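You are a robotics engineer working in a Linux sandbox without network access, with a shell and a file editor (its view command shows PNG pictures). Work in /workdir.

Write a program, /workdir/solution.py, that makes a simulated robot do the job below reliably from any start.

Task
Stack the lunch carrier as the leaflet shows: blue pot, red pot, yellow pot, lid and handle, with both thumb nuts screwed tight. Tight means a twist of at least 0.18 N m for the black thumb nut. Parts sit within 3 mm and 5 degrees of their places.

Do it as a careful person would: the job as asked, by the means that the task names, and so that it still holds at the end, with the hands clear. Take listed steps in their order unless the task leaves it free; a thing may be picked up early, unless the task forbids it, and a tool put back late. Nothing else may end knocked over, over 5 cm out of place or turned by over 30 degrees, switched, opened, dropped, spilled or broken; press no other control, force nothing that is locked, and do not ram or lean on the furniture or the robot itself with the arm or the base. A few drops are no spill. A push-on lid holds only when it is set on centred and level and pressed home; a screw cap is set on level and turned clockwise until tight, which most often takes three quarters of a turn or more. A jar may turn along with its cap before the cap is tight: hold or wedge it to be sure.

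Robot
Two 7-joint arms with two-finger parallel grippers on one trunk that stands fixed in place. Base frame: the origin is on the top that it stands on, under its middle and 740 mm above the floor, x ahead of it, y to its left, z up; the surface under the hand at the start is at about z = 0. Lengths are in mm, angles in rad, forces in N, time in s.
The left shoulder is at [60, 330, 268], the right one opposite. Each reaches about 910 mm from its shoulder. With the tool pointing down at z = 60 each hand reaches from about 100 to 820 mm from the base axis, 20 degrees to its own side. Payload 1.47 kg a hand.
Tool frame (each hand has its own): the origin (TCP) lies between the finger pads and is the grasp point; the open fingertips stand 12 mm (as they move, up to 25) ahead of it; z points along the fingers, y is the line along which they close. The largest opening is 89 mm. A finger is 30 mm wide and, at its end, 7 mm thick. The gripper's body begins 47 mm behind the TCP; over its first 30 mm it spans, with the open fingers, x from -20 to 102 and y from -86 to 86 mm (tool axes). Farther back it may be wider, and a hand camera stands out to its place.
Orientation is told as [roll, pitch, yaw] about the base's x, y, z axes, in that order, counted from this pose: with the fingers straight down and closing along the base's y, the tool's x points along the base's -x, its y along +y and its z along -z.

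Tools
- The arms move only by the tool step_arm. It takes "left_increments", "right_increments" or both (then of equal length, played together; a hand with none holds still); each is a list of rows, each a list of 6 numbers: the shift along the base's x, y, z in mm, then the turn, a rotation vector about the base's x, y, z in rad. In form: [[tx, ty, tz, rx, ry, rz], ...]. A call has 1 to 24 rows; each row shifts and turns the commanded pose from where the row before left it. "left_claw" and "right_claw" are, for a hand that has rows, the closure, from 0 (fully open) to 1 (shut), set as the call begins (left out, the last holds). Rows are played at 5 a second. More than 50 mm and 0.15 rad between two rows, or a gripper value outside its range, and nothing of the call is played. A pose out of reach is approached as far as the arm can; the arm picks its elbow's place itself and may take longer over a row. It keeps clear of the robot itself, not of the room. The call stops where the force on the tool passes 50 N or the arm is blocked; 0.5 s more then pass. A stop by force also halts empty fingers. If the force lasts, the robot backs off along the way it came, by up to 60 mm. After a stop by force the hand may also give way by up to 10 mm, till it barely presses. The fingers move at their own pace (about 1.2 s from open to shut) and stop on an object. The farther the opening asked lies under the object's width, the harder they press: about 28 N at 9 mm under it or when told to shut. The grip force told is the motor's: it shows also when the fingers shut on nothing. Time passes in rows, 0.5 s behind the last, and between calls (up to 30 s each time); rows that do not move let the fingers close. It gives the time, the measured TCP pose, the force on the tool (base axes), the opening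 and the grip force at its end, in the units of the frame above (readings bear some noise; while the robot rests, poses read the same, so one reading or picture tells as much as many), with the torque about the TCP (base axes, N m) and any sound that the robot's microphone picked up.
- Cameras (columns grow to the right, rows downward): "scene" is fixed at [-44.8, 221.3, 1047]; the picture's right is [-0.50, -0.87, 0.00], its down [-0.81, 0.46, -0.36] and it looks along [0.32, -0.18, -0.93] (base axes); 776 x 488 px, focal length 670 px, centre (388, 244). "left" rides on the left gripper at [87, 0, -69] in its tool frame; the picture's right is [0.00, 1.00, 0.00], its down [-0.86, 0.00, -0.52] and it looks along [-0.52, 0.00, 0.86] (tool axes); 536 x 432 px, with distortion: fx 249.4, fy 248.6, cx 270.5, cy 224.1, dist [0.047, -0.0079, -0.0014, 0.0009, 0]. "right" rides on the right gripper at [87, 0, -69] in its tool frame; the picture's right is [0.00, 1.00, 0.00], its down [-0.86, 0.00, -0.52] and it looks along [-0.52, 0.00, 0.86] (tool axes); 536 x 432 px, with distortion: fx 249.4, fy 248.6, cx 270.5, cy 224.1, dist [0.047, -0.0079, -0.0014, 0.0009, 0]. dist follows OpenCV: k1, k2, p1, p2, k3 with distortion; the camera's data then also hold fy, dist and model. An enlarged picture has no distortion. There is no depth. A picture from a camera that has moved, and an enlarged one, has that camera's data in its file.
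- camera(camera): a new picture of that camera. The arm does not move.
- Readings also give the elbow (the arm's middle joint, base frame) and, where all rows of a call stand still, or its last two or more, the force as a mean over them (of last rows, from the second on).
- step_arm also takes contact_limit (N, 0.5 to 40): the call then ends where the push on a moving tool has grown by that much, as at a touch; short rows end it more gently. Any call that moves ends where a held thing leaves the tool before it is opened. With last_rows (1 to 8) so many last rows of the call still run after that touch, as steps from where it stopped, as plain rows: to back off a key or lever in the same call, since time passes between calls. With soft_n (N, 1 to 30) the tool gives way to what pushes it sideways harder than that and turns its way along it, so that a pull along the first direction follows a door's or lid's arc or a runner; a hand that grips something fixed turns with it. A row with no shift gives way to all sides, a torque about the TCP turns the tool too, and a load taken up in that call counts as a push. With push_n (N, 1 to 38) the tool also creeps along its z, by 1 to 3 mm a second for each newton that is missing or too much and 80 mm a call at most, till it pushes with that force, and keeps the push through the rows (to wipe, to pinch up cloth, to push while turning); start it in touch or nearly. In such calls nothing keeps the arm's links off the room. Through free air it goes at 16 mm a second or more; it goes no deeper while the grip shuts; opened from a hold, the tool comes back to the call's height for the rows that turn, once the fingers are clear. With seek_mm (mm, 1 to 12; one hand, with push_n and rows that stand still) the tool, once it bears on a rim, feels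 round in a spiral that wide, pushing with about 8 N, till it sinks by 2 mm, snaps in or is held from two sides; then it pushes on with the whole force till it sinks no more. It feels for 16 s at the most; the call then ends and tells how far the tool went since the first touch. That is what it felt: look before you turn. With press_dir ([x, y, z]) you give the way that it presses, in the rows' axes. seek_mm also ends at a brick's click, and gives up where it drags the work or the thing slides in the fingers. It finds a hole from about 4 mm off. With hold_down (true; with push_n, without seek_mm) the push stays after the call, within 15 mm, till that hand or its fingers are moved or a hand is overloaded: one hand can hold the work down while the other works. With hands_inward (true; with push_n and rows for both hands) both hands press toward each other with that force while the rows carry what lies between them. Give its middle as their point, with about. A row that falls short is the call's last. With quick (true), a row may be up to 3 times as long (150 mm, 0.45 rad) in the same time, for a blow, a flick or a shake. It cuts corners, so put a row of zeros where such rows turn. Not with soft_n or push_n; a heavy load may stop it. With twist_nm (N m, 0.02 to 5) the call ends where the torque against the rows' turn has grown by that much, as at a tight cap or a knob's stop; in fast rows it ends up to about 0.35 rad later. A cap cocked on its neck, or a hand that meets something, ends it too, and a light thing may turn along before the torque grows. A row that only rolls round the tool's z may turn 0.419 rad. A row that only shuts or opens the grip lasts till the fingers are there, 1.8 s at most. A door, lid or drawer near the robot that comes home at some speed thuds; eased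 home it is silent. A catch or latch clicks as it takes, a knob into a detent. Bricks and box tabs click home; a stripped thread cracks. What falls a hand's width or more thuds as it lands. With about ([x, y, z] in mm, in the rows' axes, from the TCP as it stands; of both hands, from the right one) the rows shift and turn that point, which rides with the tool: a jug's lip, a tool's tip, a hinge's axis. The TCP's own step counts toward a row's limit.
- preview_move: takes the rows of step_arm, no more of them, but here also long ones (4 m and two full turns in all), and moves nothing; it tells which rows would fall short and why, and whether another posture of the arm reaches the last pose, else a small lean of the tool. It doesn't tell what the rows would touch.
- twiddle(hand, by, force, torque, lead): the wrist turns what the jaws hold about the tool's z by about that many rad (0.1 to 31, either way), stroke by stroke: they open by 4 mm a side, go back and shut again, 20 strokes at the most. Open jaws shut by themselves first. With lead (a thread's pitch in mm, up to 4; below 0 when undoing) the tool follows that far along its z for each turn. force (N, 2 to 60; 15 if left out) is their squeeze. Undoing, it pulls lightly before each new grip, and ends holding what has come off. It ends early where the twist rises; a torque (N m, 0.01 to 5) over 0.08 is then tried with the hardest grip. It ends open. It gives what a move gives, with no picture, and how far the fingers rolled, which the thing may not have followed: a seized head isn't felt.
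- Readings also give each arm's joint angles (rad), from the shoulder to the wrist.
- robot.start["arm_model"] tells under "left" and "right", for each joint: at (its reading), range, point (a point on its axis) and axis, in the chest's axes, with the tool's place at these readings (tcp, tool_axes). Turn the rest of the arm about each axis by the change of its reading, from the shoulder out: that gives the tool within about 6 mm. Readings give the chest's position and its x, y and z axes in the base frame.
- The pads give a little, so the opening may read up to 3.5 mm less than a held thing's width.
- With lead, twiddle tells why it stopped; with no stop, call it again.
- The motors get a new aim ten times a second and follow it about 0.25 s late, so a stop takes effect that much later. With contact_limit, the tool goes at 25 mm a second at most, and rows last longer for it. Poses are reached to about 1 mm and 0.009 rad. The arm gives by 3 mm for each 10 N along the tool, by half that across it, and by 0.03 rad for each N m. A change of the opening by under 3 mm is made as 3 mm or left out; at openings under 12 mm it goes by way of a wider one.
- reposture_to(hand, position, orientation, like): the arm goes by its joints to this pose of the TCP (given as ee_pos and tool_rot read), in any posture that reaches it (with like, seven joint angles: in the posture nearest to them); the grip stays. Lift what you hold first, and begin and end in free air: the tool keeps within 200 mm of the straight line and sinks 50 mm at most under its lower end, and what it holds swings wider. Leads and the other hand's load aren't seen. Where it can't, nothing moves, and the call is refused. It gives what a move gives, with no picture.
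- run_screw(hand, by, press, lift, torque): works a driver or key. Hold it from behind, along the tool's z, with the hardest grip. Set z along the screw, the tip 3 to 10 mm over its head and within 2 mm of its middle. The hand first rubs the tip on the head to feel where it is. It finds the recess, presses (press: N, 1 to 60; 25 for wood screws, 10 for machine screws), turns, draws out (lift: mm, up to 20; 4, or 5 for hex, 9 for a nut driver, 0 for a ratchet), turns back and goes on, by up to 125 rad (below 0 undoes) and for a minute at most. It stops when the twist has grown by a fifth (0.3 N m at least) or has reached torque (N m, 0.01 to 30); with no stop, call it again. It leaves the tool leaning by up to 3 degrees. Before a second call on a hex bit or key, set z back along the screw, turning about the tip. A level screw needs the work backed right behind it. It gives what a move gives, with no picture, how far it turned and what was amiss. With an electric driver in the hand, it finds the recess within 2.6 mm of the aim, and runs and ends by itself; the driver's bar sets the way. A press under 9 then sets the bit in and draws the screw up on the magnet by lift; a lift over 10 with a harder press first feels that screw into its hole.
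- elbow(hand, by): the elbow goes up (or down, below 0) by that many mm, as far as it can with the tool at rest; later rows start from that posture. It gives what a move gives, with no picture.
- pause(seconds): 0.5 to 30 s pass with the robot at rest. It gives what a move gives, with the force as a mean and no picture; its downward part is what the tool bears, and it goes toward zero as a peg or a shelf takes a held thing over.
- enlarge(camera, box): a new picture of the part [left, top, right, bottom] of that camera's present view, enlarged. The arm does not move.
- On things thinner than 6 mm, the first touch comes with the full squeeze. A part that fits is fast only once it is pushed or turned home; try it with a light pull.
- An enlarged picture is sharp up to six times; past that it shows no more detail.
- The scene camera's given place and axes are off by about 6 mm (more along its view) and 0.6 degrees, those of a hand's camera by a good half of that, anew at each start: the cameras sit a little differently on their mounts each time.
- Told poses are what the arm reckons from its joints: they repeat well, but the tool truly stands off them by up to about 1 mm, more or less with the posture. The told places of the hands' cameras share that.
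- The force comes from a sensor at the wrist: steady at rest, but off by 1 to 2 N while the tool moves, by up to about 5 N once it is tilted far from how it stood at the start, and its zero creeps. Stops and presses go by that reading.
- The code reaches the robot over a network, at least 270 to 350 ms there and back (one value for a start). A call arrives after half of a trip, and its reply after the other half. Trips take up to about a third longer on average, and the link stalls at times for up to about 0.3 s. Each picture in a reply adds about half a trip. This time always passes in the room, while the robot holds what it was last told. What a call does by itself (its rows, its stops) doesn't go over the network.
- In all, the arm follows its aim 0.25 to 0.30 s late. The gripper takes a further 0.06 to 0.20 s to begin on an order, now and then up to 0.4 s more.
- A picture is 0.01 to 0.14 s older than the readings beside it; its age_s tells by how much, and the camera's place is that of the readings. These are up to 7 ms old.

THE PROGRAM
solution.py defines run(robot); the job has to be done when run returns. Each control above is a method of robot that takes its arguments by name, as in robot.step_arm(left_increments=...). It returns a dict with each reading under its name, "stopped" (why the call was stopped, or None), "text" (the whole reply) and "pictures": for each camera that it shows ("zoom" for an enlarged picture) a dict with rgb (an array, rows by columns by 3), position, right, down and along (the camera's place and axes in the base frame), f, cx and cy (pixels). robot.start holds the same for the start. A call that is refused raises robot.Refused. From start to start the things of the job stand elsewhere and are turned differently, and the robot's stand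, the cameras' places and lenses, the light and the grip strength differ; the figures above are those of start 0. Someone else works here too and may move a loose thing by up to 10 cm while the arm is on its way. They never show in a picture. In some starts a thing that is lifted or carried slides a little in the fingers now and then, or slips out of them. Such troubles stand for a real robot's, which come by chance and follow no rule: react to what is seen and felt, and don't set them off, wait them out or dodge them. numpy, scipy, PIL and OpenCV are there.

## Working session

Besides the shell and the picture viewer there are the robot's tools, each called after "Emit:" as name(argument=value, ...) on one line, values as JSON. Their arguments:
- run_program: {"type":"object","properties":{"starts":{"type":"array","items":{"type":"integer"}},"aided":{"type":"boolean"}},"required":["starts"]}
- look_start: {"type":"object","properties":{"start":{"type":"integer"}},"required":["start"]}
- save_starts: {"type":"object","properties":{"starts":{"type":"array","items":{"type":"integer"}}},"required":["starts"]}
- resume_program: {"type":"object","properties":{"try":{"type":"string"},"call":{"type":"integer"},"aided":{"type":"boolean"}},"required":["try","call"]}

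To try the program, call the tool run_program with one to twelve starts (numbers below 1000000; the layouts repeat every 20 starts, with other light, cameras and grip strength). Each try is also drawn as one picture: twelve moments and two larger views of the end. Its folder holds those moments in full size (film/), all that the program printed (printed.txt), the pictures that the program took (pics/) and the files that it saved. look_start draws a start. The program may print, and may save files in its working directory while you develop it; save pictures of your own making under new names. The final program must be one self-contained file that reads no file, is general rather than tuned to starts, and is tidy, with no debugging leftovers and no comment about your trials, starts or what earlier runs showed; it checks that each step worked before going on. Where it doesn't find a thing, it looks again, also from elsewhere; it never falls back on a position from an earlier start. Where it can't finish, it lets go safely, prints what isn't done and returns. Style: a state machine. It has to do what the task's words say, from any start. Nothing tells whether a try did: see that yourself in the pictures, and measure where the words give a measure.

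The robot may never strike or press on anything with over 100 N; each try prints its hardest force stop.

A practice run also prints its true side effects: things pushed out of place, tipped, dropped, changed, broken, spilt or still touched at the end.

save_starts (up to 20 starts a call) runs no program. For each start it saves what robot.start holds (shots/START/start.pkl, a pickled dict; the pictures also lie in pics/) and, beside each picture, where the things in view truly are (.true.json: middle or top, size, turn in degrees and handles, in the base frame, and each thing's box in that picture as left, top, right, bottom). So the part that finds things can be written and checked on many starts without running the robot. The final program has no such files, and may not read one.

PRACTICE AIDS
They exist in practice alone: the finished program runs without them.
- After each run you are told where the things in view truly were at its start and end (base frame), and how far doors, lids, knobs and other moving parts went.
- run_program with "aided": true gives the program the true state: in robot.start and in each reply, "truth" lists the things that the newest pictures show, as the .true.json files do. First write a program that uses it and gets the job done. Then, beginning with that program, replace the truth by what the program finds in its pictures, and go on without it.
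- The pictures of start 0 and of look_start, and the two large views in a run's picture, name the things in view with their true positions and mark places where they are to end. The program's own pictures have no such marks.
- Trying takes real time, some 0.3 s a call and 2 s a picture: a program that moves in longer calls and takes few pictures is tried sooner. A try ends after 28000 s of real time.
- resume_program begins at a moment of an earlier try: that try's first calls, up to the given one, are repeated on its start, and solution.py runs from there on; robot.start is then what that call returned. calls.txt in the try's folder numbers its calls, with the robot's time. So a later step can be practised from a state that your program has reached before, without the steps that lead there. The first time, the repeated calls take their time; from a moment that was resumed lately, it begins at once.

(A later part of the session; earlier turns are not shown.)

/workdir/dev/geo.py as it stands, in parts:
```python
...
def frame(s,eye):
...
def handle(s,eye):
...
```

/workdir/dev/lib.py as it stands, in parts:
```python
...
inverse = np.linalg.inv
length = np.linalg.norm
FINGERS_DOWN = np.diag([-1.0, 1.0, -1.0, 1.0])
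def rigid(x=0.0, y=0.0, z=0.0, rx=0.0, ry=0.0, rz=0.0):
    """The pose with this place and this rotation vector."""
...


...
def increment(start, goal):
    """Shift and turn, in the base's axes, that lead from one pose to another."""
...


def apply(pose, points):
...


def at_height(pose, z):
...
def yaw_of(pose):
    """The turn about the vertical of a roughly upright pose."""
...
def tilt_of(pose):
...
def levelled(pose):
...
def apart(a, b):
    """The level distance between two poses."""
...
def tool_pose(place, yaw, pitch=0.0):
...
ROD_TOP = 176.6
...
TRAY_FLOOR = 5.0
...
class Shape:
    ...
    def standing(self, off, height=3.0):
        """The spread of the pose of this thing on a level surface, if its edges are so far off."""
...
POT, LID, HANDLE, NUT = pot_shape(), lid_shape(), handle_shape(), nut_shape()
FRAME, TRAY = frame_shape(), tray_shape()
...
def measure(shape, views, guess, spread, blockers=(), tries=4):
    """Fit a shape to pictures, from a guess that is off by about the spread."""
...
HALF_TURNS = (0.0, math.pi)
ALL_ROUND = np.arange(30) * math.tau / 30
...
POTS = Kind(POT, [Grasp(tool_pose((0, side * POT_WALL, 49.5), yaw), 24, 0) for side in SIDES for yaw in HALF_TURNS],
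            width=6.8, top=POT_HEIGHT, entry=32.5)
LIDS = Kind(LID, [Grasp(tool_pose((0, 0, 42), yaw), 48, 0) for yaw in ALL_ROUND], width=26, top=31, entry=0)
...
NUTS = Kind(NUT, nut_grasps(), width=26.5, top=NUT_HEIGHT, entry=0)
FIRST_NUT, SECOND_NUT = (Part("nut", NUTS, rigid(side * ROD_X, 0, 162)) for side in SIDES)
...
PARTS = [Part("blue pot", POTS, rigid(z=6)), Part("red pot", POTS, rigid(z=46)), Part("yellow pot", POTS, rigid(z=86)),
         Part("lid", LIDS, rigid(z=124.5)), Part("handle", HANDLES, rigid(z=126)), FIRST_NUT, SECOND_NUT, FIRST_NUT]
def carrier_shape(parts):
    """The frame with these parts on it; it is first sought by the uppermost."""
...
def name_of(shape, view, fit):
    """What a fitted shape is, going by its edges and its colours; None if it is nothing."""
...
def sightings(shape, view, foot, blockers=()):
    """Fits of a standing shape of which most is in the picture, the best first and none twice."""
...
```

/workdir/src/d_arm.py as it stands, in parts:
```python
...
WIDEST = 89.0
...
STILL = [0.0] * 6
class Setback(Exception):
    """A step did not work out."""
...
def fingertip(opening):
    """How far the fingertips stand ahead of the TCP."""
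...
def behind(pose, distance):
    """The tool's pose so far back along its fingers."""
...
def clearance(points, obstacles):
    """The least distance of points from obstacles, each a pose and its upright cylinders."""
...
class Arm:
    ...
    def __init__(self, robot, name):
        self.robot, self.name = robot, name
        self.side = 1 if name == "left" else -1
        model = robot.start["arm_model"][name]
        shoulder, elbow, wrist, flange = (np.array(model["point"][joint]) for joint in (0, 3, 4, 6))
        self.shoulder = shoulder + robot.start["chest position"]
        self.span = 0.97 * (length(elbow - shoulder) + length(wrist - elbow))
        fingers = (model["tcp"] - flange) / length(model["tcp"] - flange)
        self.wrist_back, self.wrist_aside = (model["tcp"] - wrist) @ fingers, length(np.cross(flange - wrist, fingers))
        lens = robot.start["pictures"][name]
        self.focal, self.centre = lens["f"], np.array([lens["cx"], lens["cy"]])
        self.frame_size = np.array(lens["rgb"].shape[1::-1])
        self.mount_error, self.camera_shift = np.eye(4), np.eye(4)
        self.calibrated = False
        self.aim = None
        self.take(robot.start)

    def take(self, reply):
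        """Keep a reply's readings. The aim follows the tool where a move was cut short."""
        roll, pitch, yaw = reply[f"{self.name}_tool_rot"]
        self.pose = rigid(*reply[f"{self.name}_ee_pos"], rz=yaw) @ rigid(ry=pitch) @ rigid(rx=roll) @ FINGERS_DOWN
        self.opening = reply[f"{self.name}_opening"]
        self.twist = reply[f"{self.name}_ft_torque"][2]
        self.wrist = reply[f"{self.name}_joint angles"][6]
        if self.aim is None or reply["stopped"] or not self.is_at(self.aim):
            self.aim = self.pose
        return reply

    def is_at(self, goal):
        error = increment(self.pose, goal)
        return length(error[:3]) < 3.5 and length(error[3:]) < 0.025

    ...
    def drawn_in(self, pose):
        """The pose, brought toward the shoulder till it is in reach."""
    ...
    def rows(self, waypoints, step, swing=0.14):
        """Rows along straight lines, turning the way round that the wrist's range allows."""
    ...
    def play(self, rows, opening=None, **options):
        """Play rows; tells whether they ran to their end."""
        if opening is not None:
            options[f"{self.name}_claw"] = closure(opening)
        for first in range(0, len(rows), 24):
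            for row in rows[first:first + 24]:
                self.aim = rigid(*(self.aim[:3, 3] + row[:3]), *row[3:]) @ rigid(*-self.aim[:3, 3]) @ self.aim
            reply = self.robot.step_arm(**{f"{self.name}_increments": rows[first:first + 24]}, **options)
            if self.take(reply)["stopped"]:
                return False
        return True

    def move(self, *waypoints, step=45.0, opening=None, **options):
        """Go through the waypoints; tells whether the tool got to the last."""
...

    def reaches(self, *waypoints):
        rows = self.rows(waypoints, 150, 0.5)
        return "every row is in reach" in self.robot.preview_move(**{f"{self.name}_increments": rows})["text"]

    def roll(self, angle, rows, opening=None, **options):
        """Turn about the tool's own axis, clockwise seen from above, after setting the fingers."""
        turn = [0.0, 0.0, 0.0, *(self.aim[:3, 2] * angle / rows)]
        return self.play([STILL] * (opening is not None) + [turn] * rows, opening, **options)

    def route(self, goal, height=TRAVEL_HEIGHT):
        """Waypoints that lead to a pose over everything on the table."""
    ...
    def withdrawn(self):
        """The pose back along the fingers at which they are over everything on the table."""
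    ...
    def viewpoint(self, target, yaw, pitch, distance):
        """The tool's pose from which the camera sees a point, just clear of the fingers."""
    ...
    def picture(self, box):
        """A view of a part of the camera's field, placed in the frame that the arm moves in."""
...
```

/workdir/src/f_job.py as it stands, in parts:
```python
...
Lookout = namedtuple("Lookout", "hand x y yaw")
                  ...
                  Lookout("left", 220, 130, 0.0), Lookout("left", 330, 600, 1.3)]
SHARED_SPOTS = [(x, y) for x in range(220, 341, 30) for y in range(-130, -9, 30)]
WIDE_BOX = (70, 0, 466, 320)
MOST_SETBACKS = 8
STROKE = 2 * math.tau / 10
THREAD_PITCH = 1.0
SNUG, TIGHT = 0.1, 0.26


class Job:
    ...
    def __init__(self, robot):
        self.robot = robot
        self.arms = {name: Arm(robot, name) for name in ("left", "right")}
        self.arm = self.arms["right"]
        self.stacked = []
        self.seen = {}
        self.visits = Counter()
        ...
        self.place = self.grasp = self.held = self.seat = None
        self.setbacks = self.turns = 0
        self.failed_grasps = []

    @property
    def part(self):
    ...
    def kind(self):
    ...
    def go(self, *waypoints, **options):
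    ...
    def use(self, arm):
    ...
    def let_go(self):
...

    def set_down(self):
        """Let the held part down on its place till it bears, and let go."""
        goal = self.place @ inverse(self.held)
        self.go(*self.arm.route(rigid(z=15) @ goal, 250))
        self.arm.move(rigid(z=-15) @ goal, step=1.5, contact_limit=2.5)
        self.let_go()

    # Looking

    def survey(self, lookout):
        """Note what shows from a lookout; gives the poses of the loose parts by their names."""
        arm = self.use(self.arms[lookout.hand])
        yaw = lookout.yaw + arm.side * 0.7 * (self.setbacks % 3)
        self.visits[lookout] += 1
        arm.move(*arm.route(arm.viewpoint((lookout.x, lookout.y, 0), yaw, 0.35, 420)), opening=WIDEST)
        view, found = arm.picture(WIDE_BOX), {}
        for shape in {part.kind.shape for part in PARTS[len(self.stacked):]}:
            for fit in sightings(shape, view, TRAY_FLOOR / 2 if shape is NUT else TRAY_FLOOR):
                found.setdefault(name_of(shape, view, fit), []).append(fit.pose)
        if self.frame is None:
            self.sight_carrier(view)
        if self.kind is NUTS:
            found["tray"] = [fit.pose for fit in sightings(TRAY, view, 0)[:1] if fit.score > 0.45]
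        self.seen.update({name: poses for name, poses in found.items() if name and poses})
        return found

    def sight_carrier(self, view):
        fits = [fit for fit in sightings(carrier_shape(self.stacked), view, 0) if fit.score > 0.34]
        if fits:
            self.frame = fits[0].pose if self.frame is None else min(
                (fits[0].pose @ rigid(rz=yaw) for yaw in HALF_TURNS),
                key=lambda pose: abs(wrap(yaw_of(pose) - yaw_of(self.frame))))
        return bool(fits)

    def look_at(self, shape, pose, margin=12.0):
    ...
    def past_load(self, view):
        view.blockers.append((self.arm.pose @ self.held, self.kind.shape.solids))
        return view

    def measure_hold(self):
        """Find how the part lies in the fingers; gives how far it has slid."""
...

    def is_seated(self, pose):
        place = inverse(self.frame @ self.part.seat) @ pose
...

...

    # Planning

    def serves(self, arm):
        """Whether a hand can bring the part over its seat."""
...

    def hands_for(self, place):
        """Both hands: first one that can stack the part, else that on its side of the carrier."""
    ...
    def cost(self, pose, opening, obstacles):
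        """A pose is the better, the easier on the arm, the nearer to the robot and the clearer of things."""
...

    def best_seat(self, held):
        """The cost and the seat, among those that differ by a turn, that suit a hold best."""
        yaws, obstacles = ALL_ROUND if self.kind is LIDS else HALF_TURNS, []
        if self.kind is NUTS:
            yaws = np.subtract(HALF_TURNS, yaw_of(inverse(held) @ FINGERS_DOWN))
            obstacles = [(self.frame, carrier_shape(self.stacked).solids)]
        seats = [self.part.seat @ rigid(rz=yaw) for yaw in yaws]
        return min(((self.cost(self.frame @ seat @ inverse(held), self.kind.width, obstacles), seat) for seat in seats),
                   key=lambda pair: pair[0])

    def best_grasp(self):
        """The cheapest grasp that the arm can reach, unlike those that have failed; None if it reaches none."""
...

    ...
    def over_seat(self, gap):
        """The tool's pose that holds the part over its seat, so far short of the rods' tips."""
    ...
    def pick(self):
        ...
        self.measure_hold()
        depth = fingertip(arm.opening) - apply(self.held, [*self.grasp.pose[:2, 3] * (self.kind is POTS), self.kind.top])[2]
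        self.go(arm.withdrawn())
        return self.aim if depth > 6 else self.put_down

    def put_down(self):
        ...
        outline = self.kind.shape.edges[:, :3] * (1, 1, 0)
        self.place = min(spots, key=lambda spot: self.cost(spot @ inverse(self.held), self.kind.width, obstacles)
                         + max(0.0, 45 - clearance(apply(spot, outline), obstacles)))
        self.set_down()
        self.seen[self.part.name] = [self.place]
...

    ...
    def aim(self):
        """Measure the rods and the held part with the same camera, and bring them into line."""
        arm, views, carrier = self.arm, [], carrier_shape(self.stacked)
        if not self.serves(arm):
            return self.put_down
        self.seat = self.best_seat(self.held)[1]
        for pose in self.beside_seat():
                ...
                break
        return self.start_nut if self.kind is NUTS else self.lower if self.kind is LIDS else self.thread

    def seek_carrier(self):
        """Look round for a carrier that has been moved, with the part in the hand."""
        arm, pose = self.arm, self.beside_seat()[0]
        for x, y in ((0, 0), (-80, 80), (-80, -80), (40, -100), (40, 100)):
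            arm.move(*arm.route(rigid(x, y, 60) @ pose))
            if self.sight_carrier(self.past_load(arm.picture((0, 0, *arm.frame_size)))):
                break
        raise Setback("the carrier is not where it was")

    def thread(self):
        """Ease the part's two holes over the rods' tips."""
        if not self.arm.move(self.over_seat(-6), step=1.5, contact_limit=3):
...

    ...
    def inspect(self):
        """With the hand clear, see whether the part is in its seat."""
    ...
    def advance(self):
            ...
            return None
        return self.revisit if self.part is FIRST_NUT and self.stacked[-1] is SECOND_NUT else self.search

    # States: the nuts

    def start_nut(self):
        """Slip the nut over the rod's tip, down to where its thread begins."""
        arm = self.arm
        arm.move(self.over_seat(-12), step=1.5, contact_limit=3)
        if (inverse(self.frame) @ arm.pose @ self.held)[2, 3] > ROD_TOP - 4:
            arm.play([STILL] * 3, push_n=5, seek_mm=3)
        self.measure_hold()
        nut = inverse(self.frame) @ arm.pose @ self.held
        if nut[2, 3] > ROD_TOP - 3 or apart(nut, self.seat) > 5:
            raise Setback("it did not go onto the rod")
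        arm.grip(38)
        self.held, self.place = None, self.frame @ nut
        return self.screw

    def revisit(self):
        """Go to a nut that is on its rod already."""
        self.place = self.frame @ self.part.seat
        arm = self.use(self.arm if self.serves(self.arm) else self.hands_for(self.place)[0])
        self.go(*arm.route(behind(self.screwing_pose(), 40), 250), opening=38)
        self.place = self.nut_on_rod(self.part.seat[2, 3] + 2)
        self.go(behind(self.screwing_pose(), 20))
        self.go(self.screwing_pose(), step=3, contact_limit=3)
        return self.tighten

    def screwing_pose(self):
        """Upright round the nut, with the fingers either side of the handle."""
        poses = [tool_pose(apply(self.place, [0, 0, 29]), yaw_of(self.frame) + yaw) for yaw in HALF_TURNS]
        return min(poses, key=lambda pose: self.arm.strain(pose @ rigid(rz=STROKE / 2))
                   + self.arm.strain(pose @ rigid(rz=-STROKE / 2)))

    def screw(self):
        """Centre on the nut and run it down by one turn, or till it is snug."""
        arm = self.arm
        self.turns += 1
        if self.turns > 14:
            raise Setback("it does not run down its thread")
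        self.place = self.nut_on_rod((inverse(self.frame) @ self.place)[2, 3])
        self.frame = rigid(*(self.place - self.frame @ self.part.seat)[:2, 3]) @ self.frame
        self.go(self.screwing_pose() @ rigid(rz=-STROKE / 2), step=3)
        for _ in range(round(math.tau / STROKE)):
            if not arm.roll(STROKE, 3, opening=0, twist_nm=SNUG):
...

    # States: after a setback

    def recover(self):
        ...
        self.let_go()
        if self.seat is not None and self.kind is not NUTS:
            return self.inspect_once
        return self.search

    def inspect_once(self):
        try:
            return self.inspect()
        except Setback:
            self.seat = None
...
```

```bash
cd /workdir && head -30 runs/019_start29/dbg.txt | cut -c1-200; echo ...; sed -n '/search nut/,$p' runs/019_start29/dbg.txt | cut -c1-200 | head -60
```

```text
0s search blue pot
5s approach blue pot
   true frame [339,104,88]/-179/t0 part [371,349,27]/-98/t0
5s calibrate blue pot
   m1 POT [376.2 354.2   4. ]/82.1/t0.8 sc 0.70 n 248  
   m2 POT [368.9 354.1   7.1]/82.3/t0.7 sc 0.66 n 274  
   m3 POT [366.3 347.5   3.9]/82.1/t0.6 sc 0.70 n 249  
   m4 POT [372.2 341.8   6.9]/82.1/t0.4 sc 0.69 n 274  
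24s approach blue pot
   m5 POT [371.  348.8   5.5]/82.5/t0.1 sc 0.75 n 198  
   true frame [339,104,88]/-179/t0 part [371,349,27]/-98/t0
32s pick blue pot
   m6 POT [366.8 350.1  36.6]/83.0/t4.6 sc 0.71 n 175  
   slid [ 0.3 -4.1  4.7  4.4  0.  -0.7] held [-0.1 50.3 54.3] open 6.8
44s aim blue pot
   m7 carrier [338.9 104.1   0.2]/1.2/t0.2 sc 0.52 n 334  
   m8 POT [339.3 106.  179.7]/-178.7/t0.3 sc 0.70 n 173  
   slid [-0.5  0.2 -0.3  0.1 -0.1  0.1] held [-0.6 50.5 54.1] open 6.8
   m9 FRAME [338.7 103.8   0.4]/1.2/t0.1 sc 0.55 n 522 [0.52, 0.61] 
   m10 POT [339.3 105.8 152.6]/-178.7/t0.3 sc 0.71 n 172  
   slid [ 0.1 -0.7 -0.3  0.1 -0.   0.1] held [-0.5 49.7 53.8] open 6.8
   true frame [339,104,88]/-179/t0 part [339,106,174]/1/t0
60s thread blue pot
   ! step_arm stopped in row 10 (left hand): the force on the tool changed [339.1, 52.0, 192.7] [-0.8, -1.3, -1.6] 6.8
>> blue pot: it met a rod's tip
64s recover blue pot
   m11 POT [339.1 106.5 220.4]/-178.7/t0.5 sc 0.71 n 172  
   slid [ 0.3  0.4  0.5 -0.2 -0.2 -0. ] held [-0.2 50.2 54.2] open 6.8
67s aim blue pot
   m12 carrier [338.8 103.7   0.4]/1.3/t0.1 sc 0.53 n 333  
...
374s search nut
378s approach nut
   m54 NUT [  75.8 -234.8    0.8]/109.4/t0.0 sc 0.63 n 125  [189,-274,13]/-116/t0 [76,-235,8]/-71/t0
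   true frame [339,104,88]/-179/t0 part [189,-274,13]/-116/t0 [76,-235,8]/-71/t0
388s pick nut
   m55 NUT [  80.4 -224.5   33.4]/108.0/t1.2 sc 0.62 n 119  [189,-274,13]/-116/t0 [79,-226,39]/-71/t0
   slid [ 1.  -0.9 -1.4  0.7  1.1  0.7] held [11.2  0.2 30.3] open 27.9
400s aim nut
   m56 carrier [337.9 104.7  -0.5]/0.8/t0.4 sc 0.47 n 973 [0.42, 0.52] 
   m57 NUT [410.7 104.9 210.1]/49.4/t0.7 sc 0.64 n 121  [189,-274,13]/-116/t0 [410,105,217]/-131/t1
   slid [-0.4 -0.3  0.8 -1.3 -0.4 -0.9] held [10.9 -0.1 31.1] open 27.9
   m58 FRAME [338.8 103.7   0.3]/1.1/t0.0 sc 0.44 n 312 [0.41, 0.36, 0.51] 
   m59 NUT [412.2 105.1 185.3]/49.2/t0.6 sc 0.63 n 120  [189,-274,13]/-116/t0 [411,105,192]/-132/t1
   slid [ 0.2  0.6  0.1 -0.2  0.1 -0.9] held [11.   0.5 31.2] open 27.9
   true frame [339,104,88]/-179/t0 part [189,-274,13]/-116/t0 [411,105,192]/-132/t1
417s start_nut nut
   ! step_arm stopped in row 10 (right hand): the force on the tool change [418.5, 104.4, 205.7] [0.7, 1.0, -0.1] 27.9
   extra {'the right tool went since the first touch': [2.9, -2.0, 1.2]}
   m60 NUT [417.9 102.8 174.7]/51.1/t3.5 sc 0.62 n 120  [189,-274,13]/-116/t0 [416,103,181]/-130/t3
   slid [ 1.2 -0.  -2.  -1.1  2.7 -1.6] held [12.3  0.5 29.2] open 27.9
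>> nut: it did not go onto the rod
439s recover nut
   m61 NUT [416.2 101.5 234.9]/51.1/t7.6 sc 0.62 n 120  [189,-274,13]/-116/t0 [413,102,241]/-130/t7
   slid [ 1.   0.  -0.9  0.4  4.7 -0.8] held [13.2  0.5 28.3] open 27.9
442s aim nut
   m62 carrier [349.5 102.5  -0.2]/-0.4/t0.3 sc 0.52 n 819 [0.5, 0.55] 
   m63 NUT [422.9 101.8 211.7]/49.7/t0.5 sc 0.63 n 121  [189,-274,13]/-116/t0 [420,102,218]/-130/t0
   slid [-0.3 -1.2  0.1  0.8 -0.   1.4] held [13.  -0.7 28.4] open 27.9
   m64 FRAME [348.3 102.1   0.3]/-0.5/t0.1 sc 0.45 n 212 [0.38, 0.36, 0.53] 
   m65 NUT [422.3 100.5 185.2]/52.6/t0.3 sc 0.61 n 121  [189,-274,13]/-116/t0 [420,101,192]/-129/t0
   slid [ 0.1  0.9 -0.2 -0.9  0.  -1.4] held [13.   0.2 28.2] open 27.9
   true frame [348,102,88]/180/t0 part [189,-274,13]/-116/t0 [420,101,192]/-129/t0
459s start_nut nut
   ! step_arm stopped in row 8 (right hand): the force on the tool changed [428.6, 101.6, 207.3] [0.5, 0.2, 0.2] 27.9
   extra {'the right tool went since the first touch': [-6.1, 1.4, -3.3]}
   ! step_arm stopped in row 3 (right hand): it sank and bears again, or i [422.4, 102.9, 204.2] [0.4, 0.6, -0.2] 26.0
   m66 NUT [417.6 102.4 174. ]/59.1/t0.2 sc 0.17 n 109  [189,-274,13]/-116/t0 [415,103,180]/-111/t35
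   m67 NUT [419.8 101.4 157.7]/35.2/t16.3 sc 0.31 n 100  [189,-274,13]/-116/t0 [415,103,180]/-111/t35
>> nut: it does not show in the fingers
469s recover nut
   m68 NUT [408.4  83.7 244.7]/49.4/t7.4 sc 0.54 n 93  [189,-274,13]/-116/t0 [405,90,246]/-111/t35
   slid [-0.4  6.2 -5.8  0.   6.4  3.4] held [12.7  6.4 22.4] open 26.0
473s aim nut
   m69 carrier [350.5 103.2  -0.4]/0.3/t0.2 sc 0.52 n 774 [0.48, 0.6] 
   m70 NUT [421.9 104.1 219.5]/46.5/t3.0 sc 0.60 n 97  [189,-274,13]/-116/t0 [420,109,213]/-113/t29
   slid [-7.3 -1.8 -6.   1.6 -3.3  1.8] held [ 5.4  4.6 16.4] open 26.0
   m71 FRAME [349.8 102.5   0.4]/0.3/t0.1 sc 0.45 n 177 [0.38, 0.37, 0.52] 
   true frame [350,103,88]/-180/t0 part [189,-274,13]/-116/t0 [422,108,185]/-110/t32
>> nut: the hand did not get where it was to go
488s recover nut
   m72 NUT [401.8  77.8 247.5]/50.9/t0.8 sc 0.61 n 86  [189,-274,13]/-116/t0 [403,86,239]/-110/t32
   slid [-3.4  3.5  0.6 -1.2 -1.  -1.9] held [ 2.   8.1 16.9] open 26.0
491s aim nut
   extra {'right hand out of reach, approached as far as the arm can': 'row 3 (row 3: the arm is stretched; short by 4.0 mm and 0.122 rad)'}
   true frame [349,103,88]/-180/t0 part [189,-274,13]/-116/t0 [399,83,261]/-101/t32
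>> nut: the hand did not get where it was to go
495s recover nut
   m73 NUT [384.6  59.6 260.4]/56.3/t6.9 sc 0.48 n 91  [189,-274,13]/-116/t0 [385,67,261]/-101/t32
   m74 NUT [376.9  71.  271.2]/41.0/t1.4 sc 0.43 n 93  [189,-274,13]/-116/t0 [385,67,261]/-101/t32
   slid [ 5.8 -0.4  8.4 -2.5  4.7  6.4] held [ 7.7  7.7 25.4] open 26.0
```

```bash
cd /workdir && awk '$1>44 && $1<100' runs/019_start29/log.txt | cut -c1-170; sed -n 30,45p runs/019_start29/dbg.txt | cut -c1-170; grep -n "slid" runs/019_start20/dbg.txt | tail -8; awk '$1>418 && $1<490' runs/019_start20/log.txt | cut -c1-170 | head -32
```

```text
49.3 step_arm l n24 {} | [336.8, 224.7, 328.9] [0.058, 0.002, 1.529] F[-0.4, 0.0, -2.5] T[-0.01, -0.17, -0.02] op6.8 q7 -1.38 
52.6 step_arm l n12 {} | [346.6, 157.8, 328.4] [0.082, 0.0, 0.0] F[-0.1, 0.1, -2.3] T[-0.15, -0.01, -0.01] op6.8 q7 -2.59 
56.1 step_arm l n6 {} | [339.2, 51.4, 229.6] [0.079, -0.002, 0.01] F[-0.3, 0.0, -2.3] T[-0.14, -0.05, -0.02] op6.8 q7 -2.34 
60.2 step_arm l n3 {} | [339.2, 52.0, 202.3] [0.079, -0.002, 0.01] F[0.0, 0.0, -2.2] T[-0.13, -0.01, -0.01] op6.8 q7 -2.33 
64.3 step_arm l n10 {'contact_limit': 3} | [339.1, 52.0, 192.7] [0.085, 0.002, 0.01] F[-0.8, -1.3, -1.6] T[-0.11, -0.02, 0.0] op6.8 q7 -2.33 stopped in row 10 (left hand)
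67.2 step_arm l n10 {} | [339.6, 52.0, 270.2] [0.084, 0.002, 0.01] F[0.0, 0.0, -2.2] T[-0.13, -0.01, -0.02] op6.8 q7 -2.35 
70.5 step_arm l n6 {} | [338.2, 154.1, 330.1] [0.079, 0.007, 0.009] F[-0.2, -0.2, -2.5] T[-0.11, -0.03, -0.02] op6.8 q7 -2.57 
74.1 step_arm l n6 {} | [338.9, 49.8, 229.1] [0.079, 0.007, 0.007] F[-0.2, 0.0, -2.3] T[-0.13, -0.02, -0.01] op6.8 q7 -2.35 
78.2 step_arm l n3 {} | [338.7, 49.8, 201.5] [0.079, 0.007, 0.009] F[-0.1, 0.0, -2.2] T[-0.14, -0.01, -0.01] op6.8 q7 -2.33 
82.2 step_arm l n10 {'contact_limit': 3} | [339.0, 49.8, 187.7] [0.079, 0.007, 0.009] F[-0.1, 0.1, -2.3] T[-0.14, -0.02, -0.01] op6.8 q7 -2.33 
83.4 step_arm l n1 {} | [339.1, 49.8, 188.0] [0.079, 0.007, 0.009] F[-0.1, 0.0, -2.3] T[-0.13, -0.02, 0.0] op6.8 q7 -2.33 
89.1 step_arm l n24 {'contact_limit': 5} | [338.7, 50.1, 70.7] [0.079, 0.007, 0.009] F[-0.3, 0.0, -2.3] T[-0.13, -0.03, -0.01] op6.8 q7 -2.24 
90.2 step_arm l n1 {'contact_limit': 5} | [338.8, 50.0, 66.1] [0.079, 0.007, 0.009] F[-0.1, 0.1, -2.1] T[-0.15, -0.01, 0.0] op6.8 q7 -2.23 
93.0 step_arm l n11 {'contact_limit': 4} | [338.7, 49.6, 56.5] [0.079, 0.007, 0.009] F[-0.2, 0.0, -2.3] T[-0.12, -0.02, -0.01] op6.8 q7 -2.22 stopped in row 9 (left hand)
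95.7 step_arm l n1 {'left_claw': 0.77} | [338.8, 50.1, 56.4] [0.079, 0.007, 0.009] F[-0.2, 0.0, -0.1] T[-0.01, -0.04, -0.01] op21.1 q7 -2.22 
97.4 step_arm l n4 {} | [339.0, 47.8, 81.6] [0.077, 0.005, 0.009] F[-0.2, -0.2, 0.1] T[0.02, -0.02, -0.02] op21.1 q7 -2.25 
99.1 step_arm l n4 {} | [340.1, 34.9, 249.2] [0.077, 0.005, 0.009] F[0.1, 0.0, 0.3] T[-0.01, 0.01, -0.02] op21.1 q7 -2.32 
   m12 carrier [338.8 103.7   0.4]/1.3/t0.1 sc 0.53 n 333  
   m13 POT [338.9 103.5 179.4]/-178.8/t0.1 sc 0.71 n 170  
   slid [-0.5 -0.5 -0.5  0.2  0.  -0.1] held [-0.7 49.6 53.8] open 6.8
   m14 FRAME [338.7 103.8   0.5]/1.3/t0.0 sc 0.55 n 519 [0.53, 0.6] 
   m15 POT [338.5 104.  151.9]/-178.9/t0.2 sc 0.71 n 171  
   slid [ 0.   0.4 -0.1  0.1  0.   0.2] held [-0.6 50.1 53.7] open 6.8
   true frame [339,104,88]/-179/t0 part [339,104,173]/1/t0
78s thread blue pot
82s lower blue pot
   ! step_arm stopped in row 9 (left hand): the force on the tool changed  [338.7, 49.6, 56.5] [-0.2, 0.0, -2.3] 6.8
   m16 POT [338.5 104.    6.8]/-178.8/t0.1 sc 0.66 n 172  
   slid [ 0.   0.2  0.1 -0.2 -0.  -0.1] held [-0.6 50.3 53.8] open 6.8
99s inspect blue pot
   m17 POT [338.9 104.    6.9]/-178.6/t0.6 sc 0.59 n 260  
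   true frame [339,104,88]/-179/t0 part [339,104,28]/1/t0
102s search red pot
145:   slid [ 0.5 -1.  -0.2  0.5  2.2 -0.9] held [-0.1 -0.5 27.1] open 27.2
149:   slid [-0.3  0.2  0.4 -0.6 -2.2 -0.8] held [-0.3 -0.3 27.6] open 27.2
152:   slid [-0.5  0.  -0.2 -0.   0.  -0.3] held [-0.8 -0.2 27.4] open 27.2
157:   slid [ 0.1  0.   0.3 -0.3 -0.5 -0.6] held [-0.7 -0.2 27.6] open 27.2
186:   slid [ 0.6 -1.6 -0.4  0.4  2.1  0.1] held [ 0.3  0.2 26.6] open 27.2
190:   slid [-0.4 -0.8 -0.  -0.9 -0.2 -1. ] held [-0.1 -0.6 26.5] open 27.2
193:   slid [ 0.3  1.1 -0.2  0.9  0.1  0.9] held [ 0.2  0.5 26.4] open 27.2
200:   slid [ 0.2 -0.4  0.4  0.6  0.  -2.5] held [ 0.4  0.1 26.8] open 26.9
421.6 step_arm l n3 {} | [418.4, 231.7, 212.2] [-0.009, 0.007, 0.662] F[0.2, 0.5, -0.4] T[-0.09, 0.03, -0.01] op27.2 q7 -2.18 
426.4 step_arm l n14 {'contact_limit': 3} | [419.0, 231.9, 196.7] [-0.009, 0.007, 0.662] F[0.3, 0.1, -0.2] T[-0.01, 0.05, -0.02] op27.2 q7 -2.18 stopped in row 14 (left h
429.0 step_arm l n1 {'left_claw': 0.57} | [419.0, 231.9, 196.6] [-0.009, 0.007, 0.662] F[0.0, 0.1, -0.4] T[-0.03, 0.02, -0.01] op38.1 q7 -2.18 
435.6 step_arm l n24 {} | [419.2, 231.8, 199.7] [-0.004, 0.007, -2.38] F[-0.3, 0.2, -0.5] T[-0.06, -0.04, 0.0] op38.1 q7 0.96 
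437.3 step_arm l n4 {} | [419.1, 231.8, 199.3] [-0.006, 0.005, -1.843] F[-0.1, 0.2, -0.5] T[-0.05, 0.0, 0.0] op38.1 q7 1.48 
439.4 step_arm l n4 {'twist_nm': 0.1, 'left_claw': 1.0} | [419.3, 232.2, 199.2] [-0.003, 0.005, -3.098] F[1.8, 0.5, -0.7] T[0.02, -0.08, -0.03] op25.8 q7 0.27 
441.5 step_arm l n4 {'left_claw': 0.6} | [418.6, 231.9, 199.7] [-0.003, 0.0, -1.84] F[0.0, 0.0, -0.4] T[-0.03, 0.0, -0.01] op36.0 q7 1.47 
444.4 step_arm l n4 {'twist_nm': 0.1, 'left_claw': 1.0} | [418.9, 232.4, 199.5] [-0.002, -0.002, -3.105] F[-1.6, 2.7, 0.3] T[-0.08, -0.01, 0.01] op27.9 q7 0.26 
446.5 step_arm l n4 {'left_claw': 0.6} | [418.9, 232.2, 199.8] [-0.003, 0.004, -1.838] F[-0.1, 0.1, -0.5] T[-0.05, 0.0, -0.02] op36.0 q7 1.48 
449.9 step_arm l n4 {'twist_nm': 0.1, 'left_claw': 1.0} | [419.1, 231.9, 199.4] [-0.005, 0.007, -3.1] F[1.4, 1.1, -0.3] T[-0.07, -0.14, -0.03] op27.2 q7 0.27 
452.9 step_arm l n4 {'left_claw': 0.6} | [418.6, 232.1, 199.4] [-0.004, 0.002, -1.845] F[-0.1, 0.1, -0.5] T[-0.03, 0.0, -0.01] op36.0 q7 1.47 
455.3 step_arm l n4 {'twist_nm': 0.1, 'left_claw': 1.0} | [419.1, 232.4, 199.6] [-0.004, 0.005, -3.104] F[1.2, 3.7, -0.2] T[-0.02, -0.04, 0.02] op27.2 q7 0.26 
457.2 step_arm l n4 {'left_claw': 0.6} | [418.7, 232.0, 199.1] [-0.004, 0.005, -1.838] F[-0.2, 0.0, -0.6] T[-0.02, -0.02, -0.01] op36.4 q7 1.48 
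459.3 step_arm l n4 {'twist_nm': 0.1, 'left_claw': 1.0} | [419.2, 232.4, 199.2] [-0.005, 0.009, -3.1] F[1.3, 3.6, -0.6] T[-0.01, -0.04, 0.01] op27.9 q7 0.27 
461.3 step_arm l n4 {'left_claw': 0.6} | [418.6, 232.4, 199.7] [-0.002, 0.0, -1.836] F[-0.1, 0.3, -0.5] T[-0.08, 0.0, -0.01] op36.0 q7 1.48 
463.4 step_arm l n1 {} | [419.5, 232.9, 198.4] [-0.002, 0.0, -1.841] F[-0.2, 0.1, -0.3] T[-0.04, -0.02, -0.01] op36.0 q7 1.47 
465.9 step_arm l n4 {'twist_nm': 0.1, 'left_claw': 1.0} | [420.0, 233.2, 198.4] [-0.002, 0.002, -3.098] F[0.1, 1.0, -0.4] T[-0.07, 0.01, -0.01] op25.8 q7 0.26 
468.0 step_arm l n4 {'left_claw': 0.6} | [419.9, 233.4, 198.4] [-0.002, 0.002, -1.841] F[-0.3, 0.2, 0.0] T[-0.05, -0.05, -0.01] op36.0 q7 1.48 
470.1 step_arm l n4 {'twist_nm': 0.1, 'left_claw': 1.0} | [420.2, 233.5, 198.3] [-0.004, 0.005, -3.102] F[2.5, 1.2, -0.5] T[-0.03, 0.02, 0.02] op27.9 q7 0.27 
472.1 step_arm l n4 {'left_claw': 0.6} | [419.9, 233.3, 198.8] [0.0, 0.005, -1.836] F[-0.1, 0.2, -0.5] T[-0.06, -0.01, -0.01] op36.0 q7 1.48 
474.2 step_arm l n4 {'twist_nm': 0.1, 'left_claw': 1.0} | [419.7, 233.7, 198.0] [-0.004, 0.004, -3.102] F[-0.5, 0.9, -0.2] T[-0.12, -0.06, -0.02] op26.9 q7 0.26 
476.3 step_arm l n4 {'left_claw': 0.6} | [419.5, 233.3, 198.0] [-0.003, 0.003, -1.84] F[0.1, 0.4, -0.9] T[-0.08, 0.02, -0.01] op36.0 q7 1.48 
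478.4 step_arm l n4 {'twist_nm': 0.1, 'left_claw': 1.0} | [419.6, 233.7, 198.0] [-0.002, 0.003, -3.103] F[-0.4, 0.7, -0.1] T[-0.04, -0.04, 0.0] op27.2 q7 0.26 
480.5 step_arm l n4 {'left_claw': 0.6} | [419.5, 233.0, 198.2] [-0.002, 0.003, -1.838] F[0.0, 0.0, -0.4] T[-0.03, 0.01, -0.01] op36.4 q7 1.48 
482.7 step_arm l n4 {'twist_nm': 0.1, 'left_claw': 1.0} | [419.6, 233.6, 198.4] [-0.004, 0.001, -3.102] F[-2.1, 2.3, 0.6] T[0.01, 0.03, 0.01] op27.5 q7 0.27 
484.7 step_arm l n4 {'left_claw': 0.6} | [419.6, 233.3, 198.4] [-0.002, 0.002, -1.84] F[-0.1, 0.2, -0.3] T[-0.05, 0.0, -0.01] op35.7 q7 1.48 
486.8 step_arm l n1 {} | [419.2, 234.3, 197.3] [-0.002, 0.002, -1.845] F[0.0, 0.3, -0.1] T[-0.07, 0.01, -0.01] op35.7 q7 1.47 
489.2 step_arm l n4 {'twist_nm': 0.1, 'left_claw': 1.0} | [419.6, 234.2, 197.5] [0.0, 0.004, -3.098] F[3.0, 1.3, -0.5] T[-0.06, -0.02, 0.01] op25.8 q7 0.27 
```

```bash
cd /workdir && python dev/mont.py /tmp/m.png 4 0.6 runs/019_start29/m059_NUT.jpg runs/019_start29/m065_NUT.jpg runs/019_start29/m066_NUT.jpg runs/019_start29/m068_NUT.jpg runs/019_start20/m056_NUT.jpg runs/019_start20/m073_NUT.jpg runs/019_start20/m060_NUT.jpg runs/019_start20/m088_NUT.jpg; ls -la --time-style=full-iso runs/019_start20/ | awk '{print $7,$9}' | sort | sed -n '1,4p;$p'; ls -la --time-style=full-iso runs/019_start29/ | awk '{print $7,$9}' | sort | sed -n '1,4p;$p'
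```

```text
 
00:00:00.000000000 calls.txt
00:00:00.000000000 film.png
02:37:14.530558290 ..
03:17:48.114647236 .
 
00:00:00.000000000 calls.txt
00:00:00.000000000 film.png
02:37:13.962260291 solution.py
02:50:35.090587550 .
```

View /tmp/m.png

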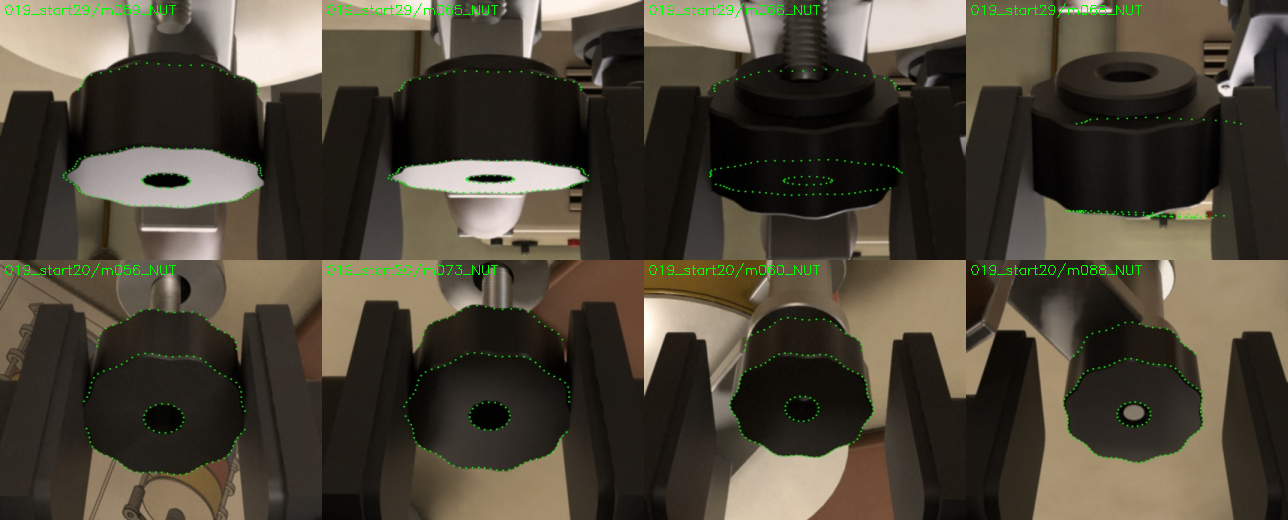

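```bash
cd /workdir
python - <<'E'
p='src/d_arm.py'; s=open(p).read()
s=s.replace('''        self.aim = None
''','')
s=s.replace('''        """Keep a reply's readings. The aim follows the tool where a move was cut short."""''','''        """Keep a reply's readings."""''')
s=s.replace('''        if self.aim is None or reply["stopped"] or not self.is_at(self.aim):
            self.aim = self.pose
''','')
s=s.replace('''            for row in rows[first:first + 24]:
                self.aim = rigid(*(self.aim[:3, 3] + row[:3]), *row[3:]) @ rigid(*-self.aim[:3, 3]) @ self.aim
''','')
s=s.replace('''        return length(error[:3]) < 3.5 and length(error[3:]) < 0.025''','''        return length(error[:3]) < 4.5 and length(error[3:]) < 0.035''')
s=s.replace('''    def reaches(self''','''    def home_in(self, goal):
        """Go to a pose close by, making up for how far the tool lands beside it."""
        for _ in range(3):
            error = increment(self.pose, goal)
            if length(error[:2]) > 0.35 or length(error[3:]) > 0.006:
                self.move(goal, step=5)

    def reaches(self''')
s=s.replace('''        """Turn about the tool's own axis, clockwise seen from above, after setting the fingers."""
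        turn = [0.0, 0.0, 0.0, *(self.aim[:3, 2] * angle / rows)]
''','''        """Turn the upright tool clockwise, as seen from above, after setting the fingers."""
        turn = [0.0] * 5 + [-angle / rows]
''')
s=s.replace('self.aim','self.pose')
open(p,'w').write(s)

p='src/f_job.py'; s=open(p).read()
s=s.replace('arm.aim','arm.pose')
s=s.replace('''SHARED_SPOTS = [(x, y) for x in range(220, 341, 30) for y in range(-130, -9, 30)]''','''SHARED_SPOTS = list(product((280, 310, 340), (-150, -110, -70)))''')
s=s.replace('''STROKE = 2 * math.tau / 10
THREAD_PITCH = 1.0
SNUG, TIGHT = 0.1, 0.26
''','''STROKE, MOST_STROKES = math.tau / 5, 70
THREAD_PITCH = 1.0
SNUG, TIGHT = 0.15, 0.26
''')
s=s.replace('''        self.setbacks = self.turns = 0
        self.failed_grasps = []
''','''        self.setbacks = self.strokes = 0
        self.failed_grasps = []
        self.tightened = False
''')
a=s.index('    def set_down(self):'); b=s.index('    def sight_carrier')
s=s[:a]+'''    def set_down(self):
        """Let the held part down on its place till it bears, and let go."""
        arm, goal = self.arm, self.place @ inverse(self.held)
        self.go(*arm.route(rigid(z=20) @ goal, 250))
        arm.move(rigid(z=-15) @ goal, step=1.5, contact_limit=2.5)
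        if arm.pose[2, 3] > goal[2, 3] + 8:
            raise Setback("something is in the way of setting it down")
        self.let_go()

    # Looking

    def view_from(self, lookout):
        arm = self.use(self.arms[lookout.hand])
        yaw = lookout.yaw + arm.side * 0.7 * (self.setbacks % 3)
        arm.move(*arm.route(arm.viewpoint((lookout.x, lookout.y, 0), yaw, 0.35, 420)), opening=WIDEST)
        return arm.picture(WIDE_BOX)

    def survey(self, lookout):
        """Note what shows from a lookout; gives the poses of the loose parts by their names."""
        view, found = self.view_from(lookout), {}
        self.visits[lookout] += 1
        for shape in {part.kind.shape for part in PARTS[len(self.stacked):]}:
            for fit in sightings(shape, view, TRAY_FLOOR / 2 if shape is NUT else TRAY_FLOOR):
                found.setdefault(name_of(shape, view, fit), []).append(fit.pose)
        if self.frame is None:
            self.sight_carrier(view)
        if self.kind is NUTS:
            found["tray"] = [fit.pose for fit in sightings(TRAY, view, 0)[:1] if fit.score > 0.45]
        self.seen.update({name: poses for name, poses in found.items() if name and poses})
        return found

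'''+s[b:]
a=s.index('    def is_seated(self'); b=s.index('    # Planning')
s=s[:a]+'''    def holds_well(self):
        """Whether the part is deep enough in the fingers, and about upright."""
        grip = apply(self.held, [*self.grasp.pose[:2, 3] * (self.kind is POTS), self.kind.top])
        return fingertip(self.arm.opening) - grip[2] > 6 and tilt_of(self.held) < 0.24

    def is_seated(self, pose):
        place = inverse(self.frame @ self.part.seat) @ pose
        return length(place[:2, 3]) < 2.8 and abs(place[2, 3]) < 2.2 and tilt_of(place) < 0.05

    def measure_nut(self, off):
        """The pose of the nut on its rod, if it is so far from its last known place."""
        guess = levelled(self.place)
        fit = measure(NUT, [self.look_at(NUT, guess)], guess, np.array([2, 2, off, 0.01, 0.01, 0.25]))
        if fit.score < 0.42:
            raise Setback("it is not on the rod")
        return fit.pose

'''+s[b:]
a=s.index('    def best_seat(self'); b=s.index('    def best_grasp')
s=s[:a]+'''    def best_seat(self, held):
        """The cost and the seat, among those that differ by a turn, that suit a hold best."""
        yaws, swings = ALL_ROUND if self.kind is LIDS else HALF_TURNS, [0.0]
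        if self.kind is NUTS:
            yaws, swings = np.subtract(HALF_TURNS, yaw_of(inverse(held) @ FINGERS_DOWN)), [STROKE / 2, -STROKE / 2]
        seats = [self.part.seat @ rigid(rz=yaw) for yaw in yaws]
        costs = [max(self.cost(self.frame @ seat @ rigid(rz=swing) @ inverse(held), self.kind.width, [])
                     for swing in swings) for seat in seats]
        return min(costs), seats[np.argmin(costs)]

'''+s[b:]
s=s.replace('''        depth = fingertip(arm.opening) - apply(self.held, [*self.grasp.pose[:2, 3] * (self.kind is POTS), self.kind.top])[2]
        self.go(arm.withdrawn())
        return self.aim if depth > 6 else self.put_down
''','''        if self.holds_well() or self.kind is NUTS:
            self.go(arm.withdrawn())
        return self.aim
''')
s=s.replace('''        self.place = min(spots, key=lambda spot: self.cost(spot @ inverse(self.held), self.kind.width, obstacles)
                         + max(0.0, 45 - clearance(apply(spot, outline), obstacles)))
''','''        obstacles += [(self.place, self.kind.shape.solids)] * (len(spots) > 1)
        self.place = min(spots, key=lambda spot: self.cost(spot @ inverse(self.held), self.kind.width, obstacles)
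                         + max(0.0, 45 - clearance(apply(spot, outline), obstacles)))
''')
s=s.replace('''        if not self.serves(arm):
            return self.put_down
''','''        if not (self.serves(arm) and self.holds_well()):
            return self.put_down
''')
s=s.replace('''                break
        return self.start_nut if''','''                break
        arm.home_in(self.over_seat(8))
        return self.start_nut if''')
a=s.index('    def seek_carrier'); b=s.index('    def thread(')
s=s[:a]+'''    def seek_carrier(self):
        """Look round with a free hand for a carrier that has been moved."""
        worker, (x, y) = self.arm, self.frame[:2, 3]
        scout = next(arm for arm in self.arms.values() if (arm is worker) == (self.held is None))
        for ahead, left in ((0, 0), (-70, 70), (-70, -70), (70, 0)):
            if self.sight_carrier(self.view_from(Lookout(scout.name, x + ahead, y + left, 0.0))):
                break
        self.use(worker)
        raise Setback("the carrier is not where it was")

'''+s[b:]
s=s.replace('''        self.setbacks = self.turns = 0
        self.seat, self.failed_grasps = None, []
''','''        self.setbacks = self.strokes = 0
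        self.seat, self.failed_grasps, self.tightened = None, [], False
''')
s=s.replace('''        return self.revisit if self.part is FIRST_NUT and self.stacked[-1] is SECOND_NUT else self.search
''','''        return self.inspect_nut if self.stacked[-1] is SECOND_NUT else self.search
''')
a=s.index('    def start_nut'); b=s.index('    # States: after a setback')
s=s[:a]+'''    def start_nut(self):
        """Slip the nut over the rod's tip, down to where its thread begins."""
        arm = self.arm
        arm.move(self.over_seat(-12), step=1.5, contact_limit=3)
        if (inverse(self.frame) @ arm.pose @ self.held)[2, 3] > ROD_TOP - 4:
            arm.play([STILL] * 3, push_n=5, seek_mm=3, press_dir=[0, 0, -1])
        self.measure_hold()
        nut = inverse(self.frame) @ arm.pose @ self.held
        if nut[2, 3] > ROD_TOP - 3 or apart(nut, self.seat) > 5:
            raise Setback("it did not go onto the rod")
        arm.grip(NUT_CLEAR)
        self.held, self.place = None, self.frame @ nut
        return self.screw

    def round_nut(self, turn=0.0):
        """The tool's pose round the nut on its rod, with the fingers either side of the handle."""
        return tool_pose(apply(self.place, [0, 0, NUT_GRIP]), yaw_of(self.frame @ self.seat @ self.nut_hold) + turn)

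    def start_stroke(self):
        """Follow the nut and swing the open fingers back."""
        nut = self.measure_nut(2)
        self.place = nut if apart(nut, self.place) > 1.5 else at_height(self.place, nut[2, 3])
        if self.strokes > MOST_STROKES:
            raise Setback("it does not run down its thread")
        self.go(self.round_nut(STROKE / 2), step=3)

    def screw(self):
        """Run the nut down by one turn, or till it is snug."""
        arm = self.arm
        self.start_stroke()
        for _ in range(round(math.tau / STROKE)):
            self.strokes += 1
            if not arm.roll(STROKE, 5, opening=0, twist_nm=SNUG):
                arm.grip(NUT_CLEAR)
                return self.tighten
            arm.roll(-STROKE, 3, opening=NUT_CLEAR)
        self.place = rigid(z=-THREAD_PITCH) @ self.place
        return self.screw

    def tighten(self):
        """Turn on for a stroke, in steps that shrink as the twist grows, till the nut bears it."""
        arm = self.arm
        self.start_stroke()
        self.strokes += 1
        rest, twists, turned, step = arm.twist, [0.0, 0.0], 0.0, 0.02
        arm.grip(0)
        while twists[-2] < TIGHT and turned < STROKE:
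            arm.roll(step, 2)
            turned += step
            twists = sorted(twists + [arm.twist - rest])
            step = float(np.interp(twists[-1], [0.1, 0.2, TIGHT - 0.01, TIGHT], [0.2, 0.1, 0.06, 0.015]))
        if twists[-2] < TIGHT:
            arm.grip(NUT_CLEAR)
            return self.tighten if twists[-2] > SNUG / 2 else self.screw
        self.tightened = True
        self.let_go()
        return self.inspect_nut

    def inspect_nut(self):
        """With the hand clear, see how the nut sits; take hold of it unless it was just tightened."""
        self.place = self.frame @ self.part.seat
        arm = self.use(self.arm if self.serves(self.arm) else self.hands_for(self.place)[0])
        self.seat = self.best_seat(self.nut_hold)[1]
        self.go(*arm.route(arm.drawn_in(behind(self.round_nut(), 90)), 250), opening=WIDEST)
        carrier = carrier_shape(self.stacked)
        fit = measure(carrier, [self.look_at(carrier, self.frame, 15)], self.frame, FRAME.standing(7))
        if fit.score < 0.3:
            return self.seek_carrier
        self.frame = fit.pose
        self.place = self.frame @ self.part.seat @ rigid(z=3)
        self.place = self.measure_nut(4)
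        if self.tightened and self.is_seated(self.place):
            return self.advance
        if self.tightened:
            raise Setback("it is stuck above the handle")
        self.go(behind(self.round_nut(), 22), opening=NUT_CLEAR)
        self.place = self.measure_nut(2)
        arm.home_in(behind(self.round_nut(), 22))
        self.go(self.round_nut(), step=3, contact_limit=3)
        return self.tighten

'''+s[b:]
s=s.replace('''        if self.seat is not None and self.kind is not NUTS:
            return self.inspect_once
        return self.search

    def inspect_once(self):
        try:
            return self.inspect()
''','''        self.tightened = False
        return self.search if self.seat is None and self.part not in self.stacked else self.inspect_once

    def inspect_once(self):
        """See whether the part is on the carrier; if not, it has to be sought again."""
        try:
            return self.inspect_nut() if self.kind is NUTS else self.inspect()
''')
open(p,'w').write(s)
E
grep -n "nut_hold\|not in self.stacked" src/f_job.py
```

```text
410:        return tool_pose(apply(self.place, [0, 0, NUT_GRIP]), yaw_of(self.frame @ self.seat @ self.nut_hold) + turn)
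456:        self.seat = self.best_seat(self.nut_hold)[1]
485:        return self.search if self.seat is None and self.part not in self.stacked else self.inspect_once
```

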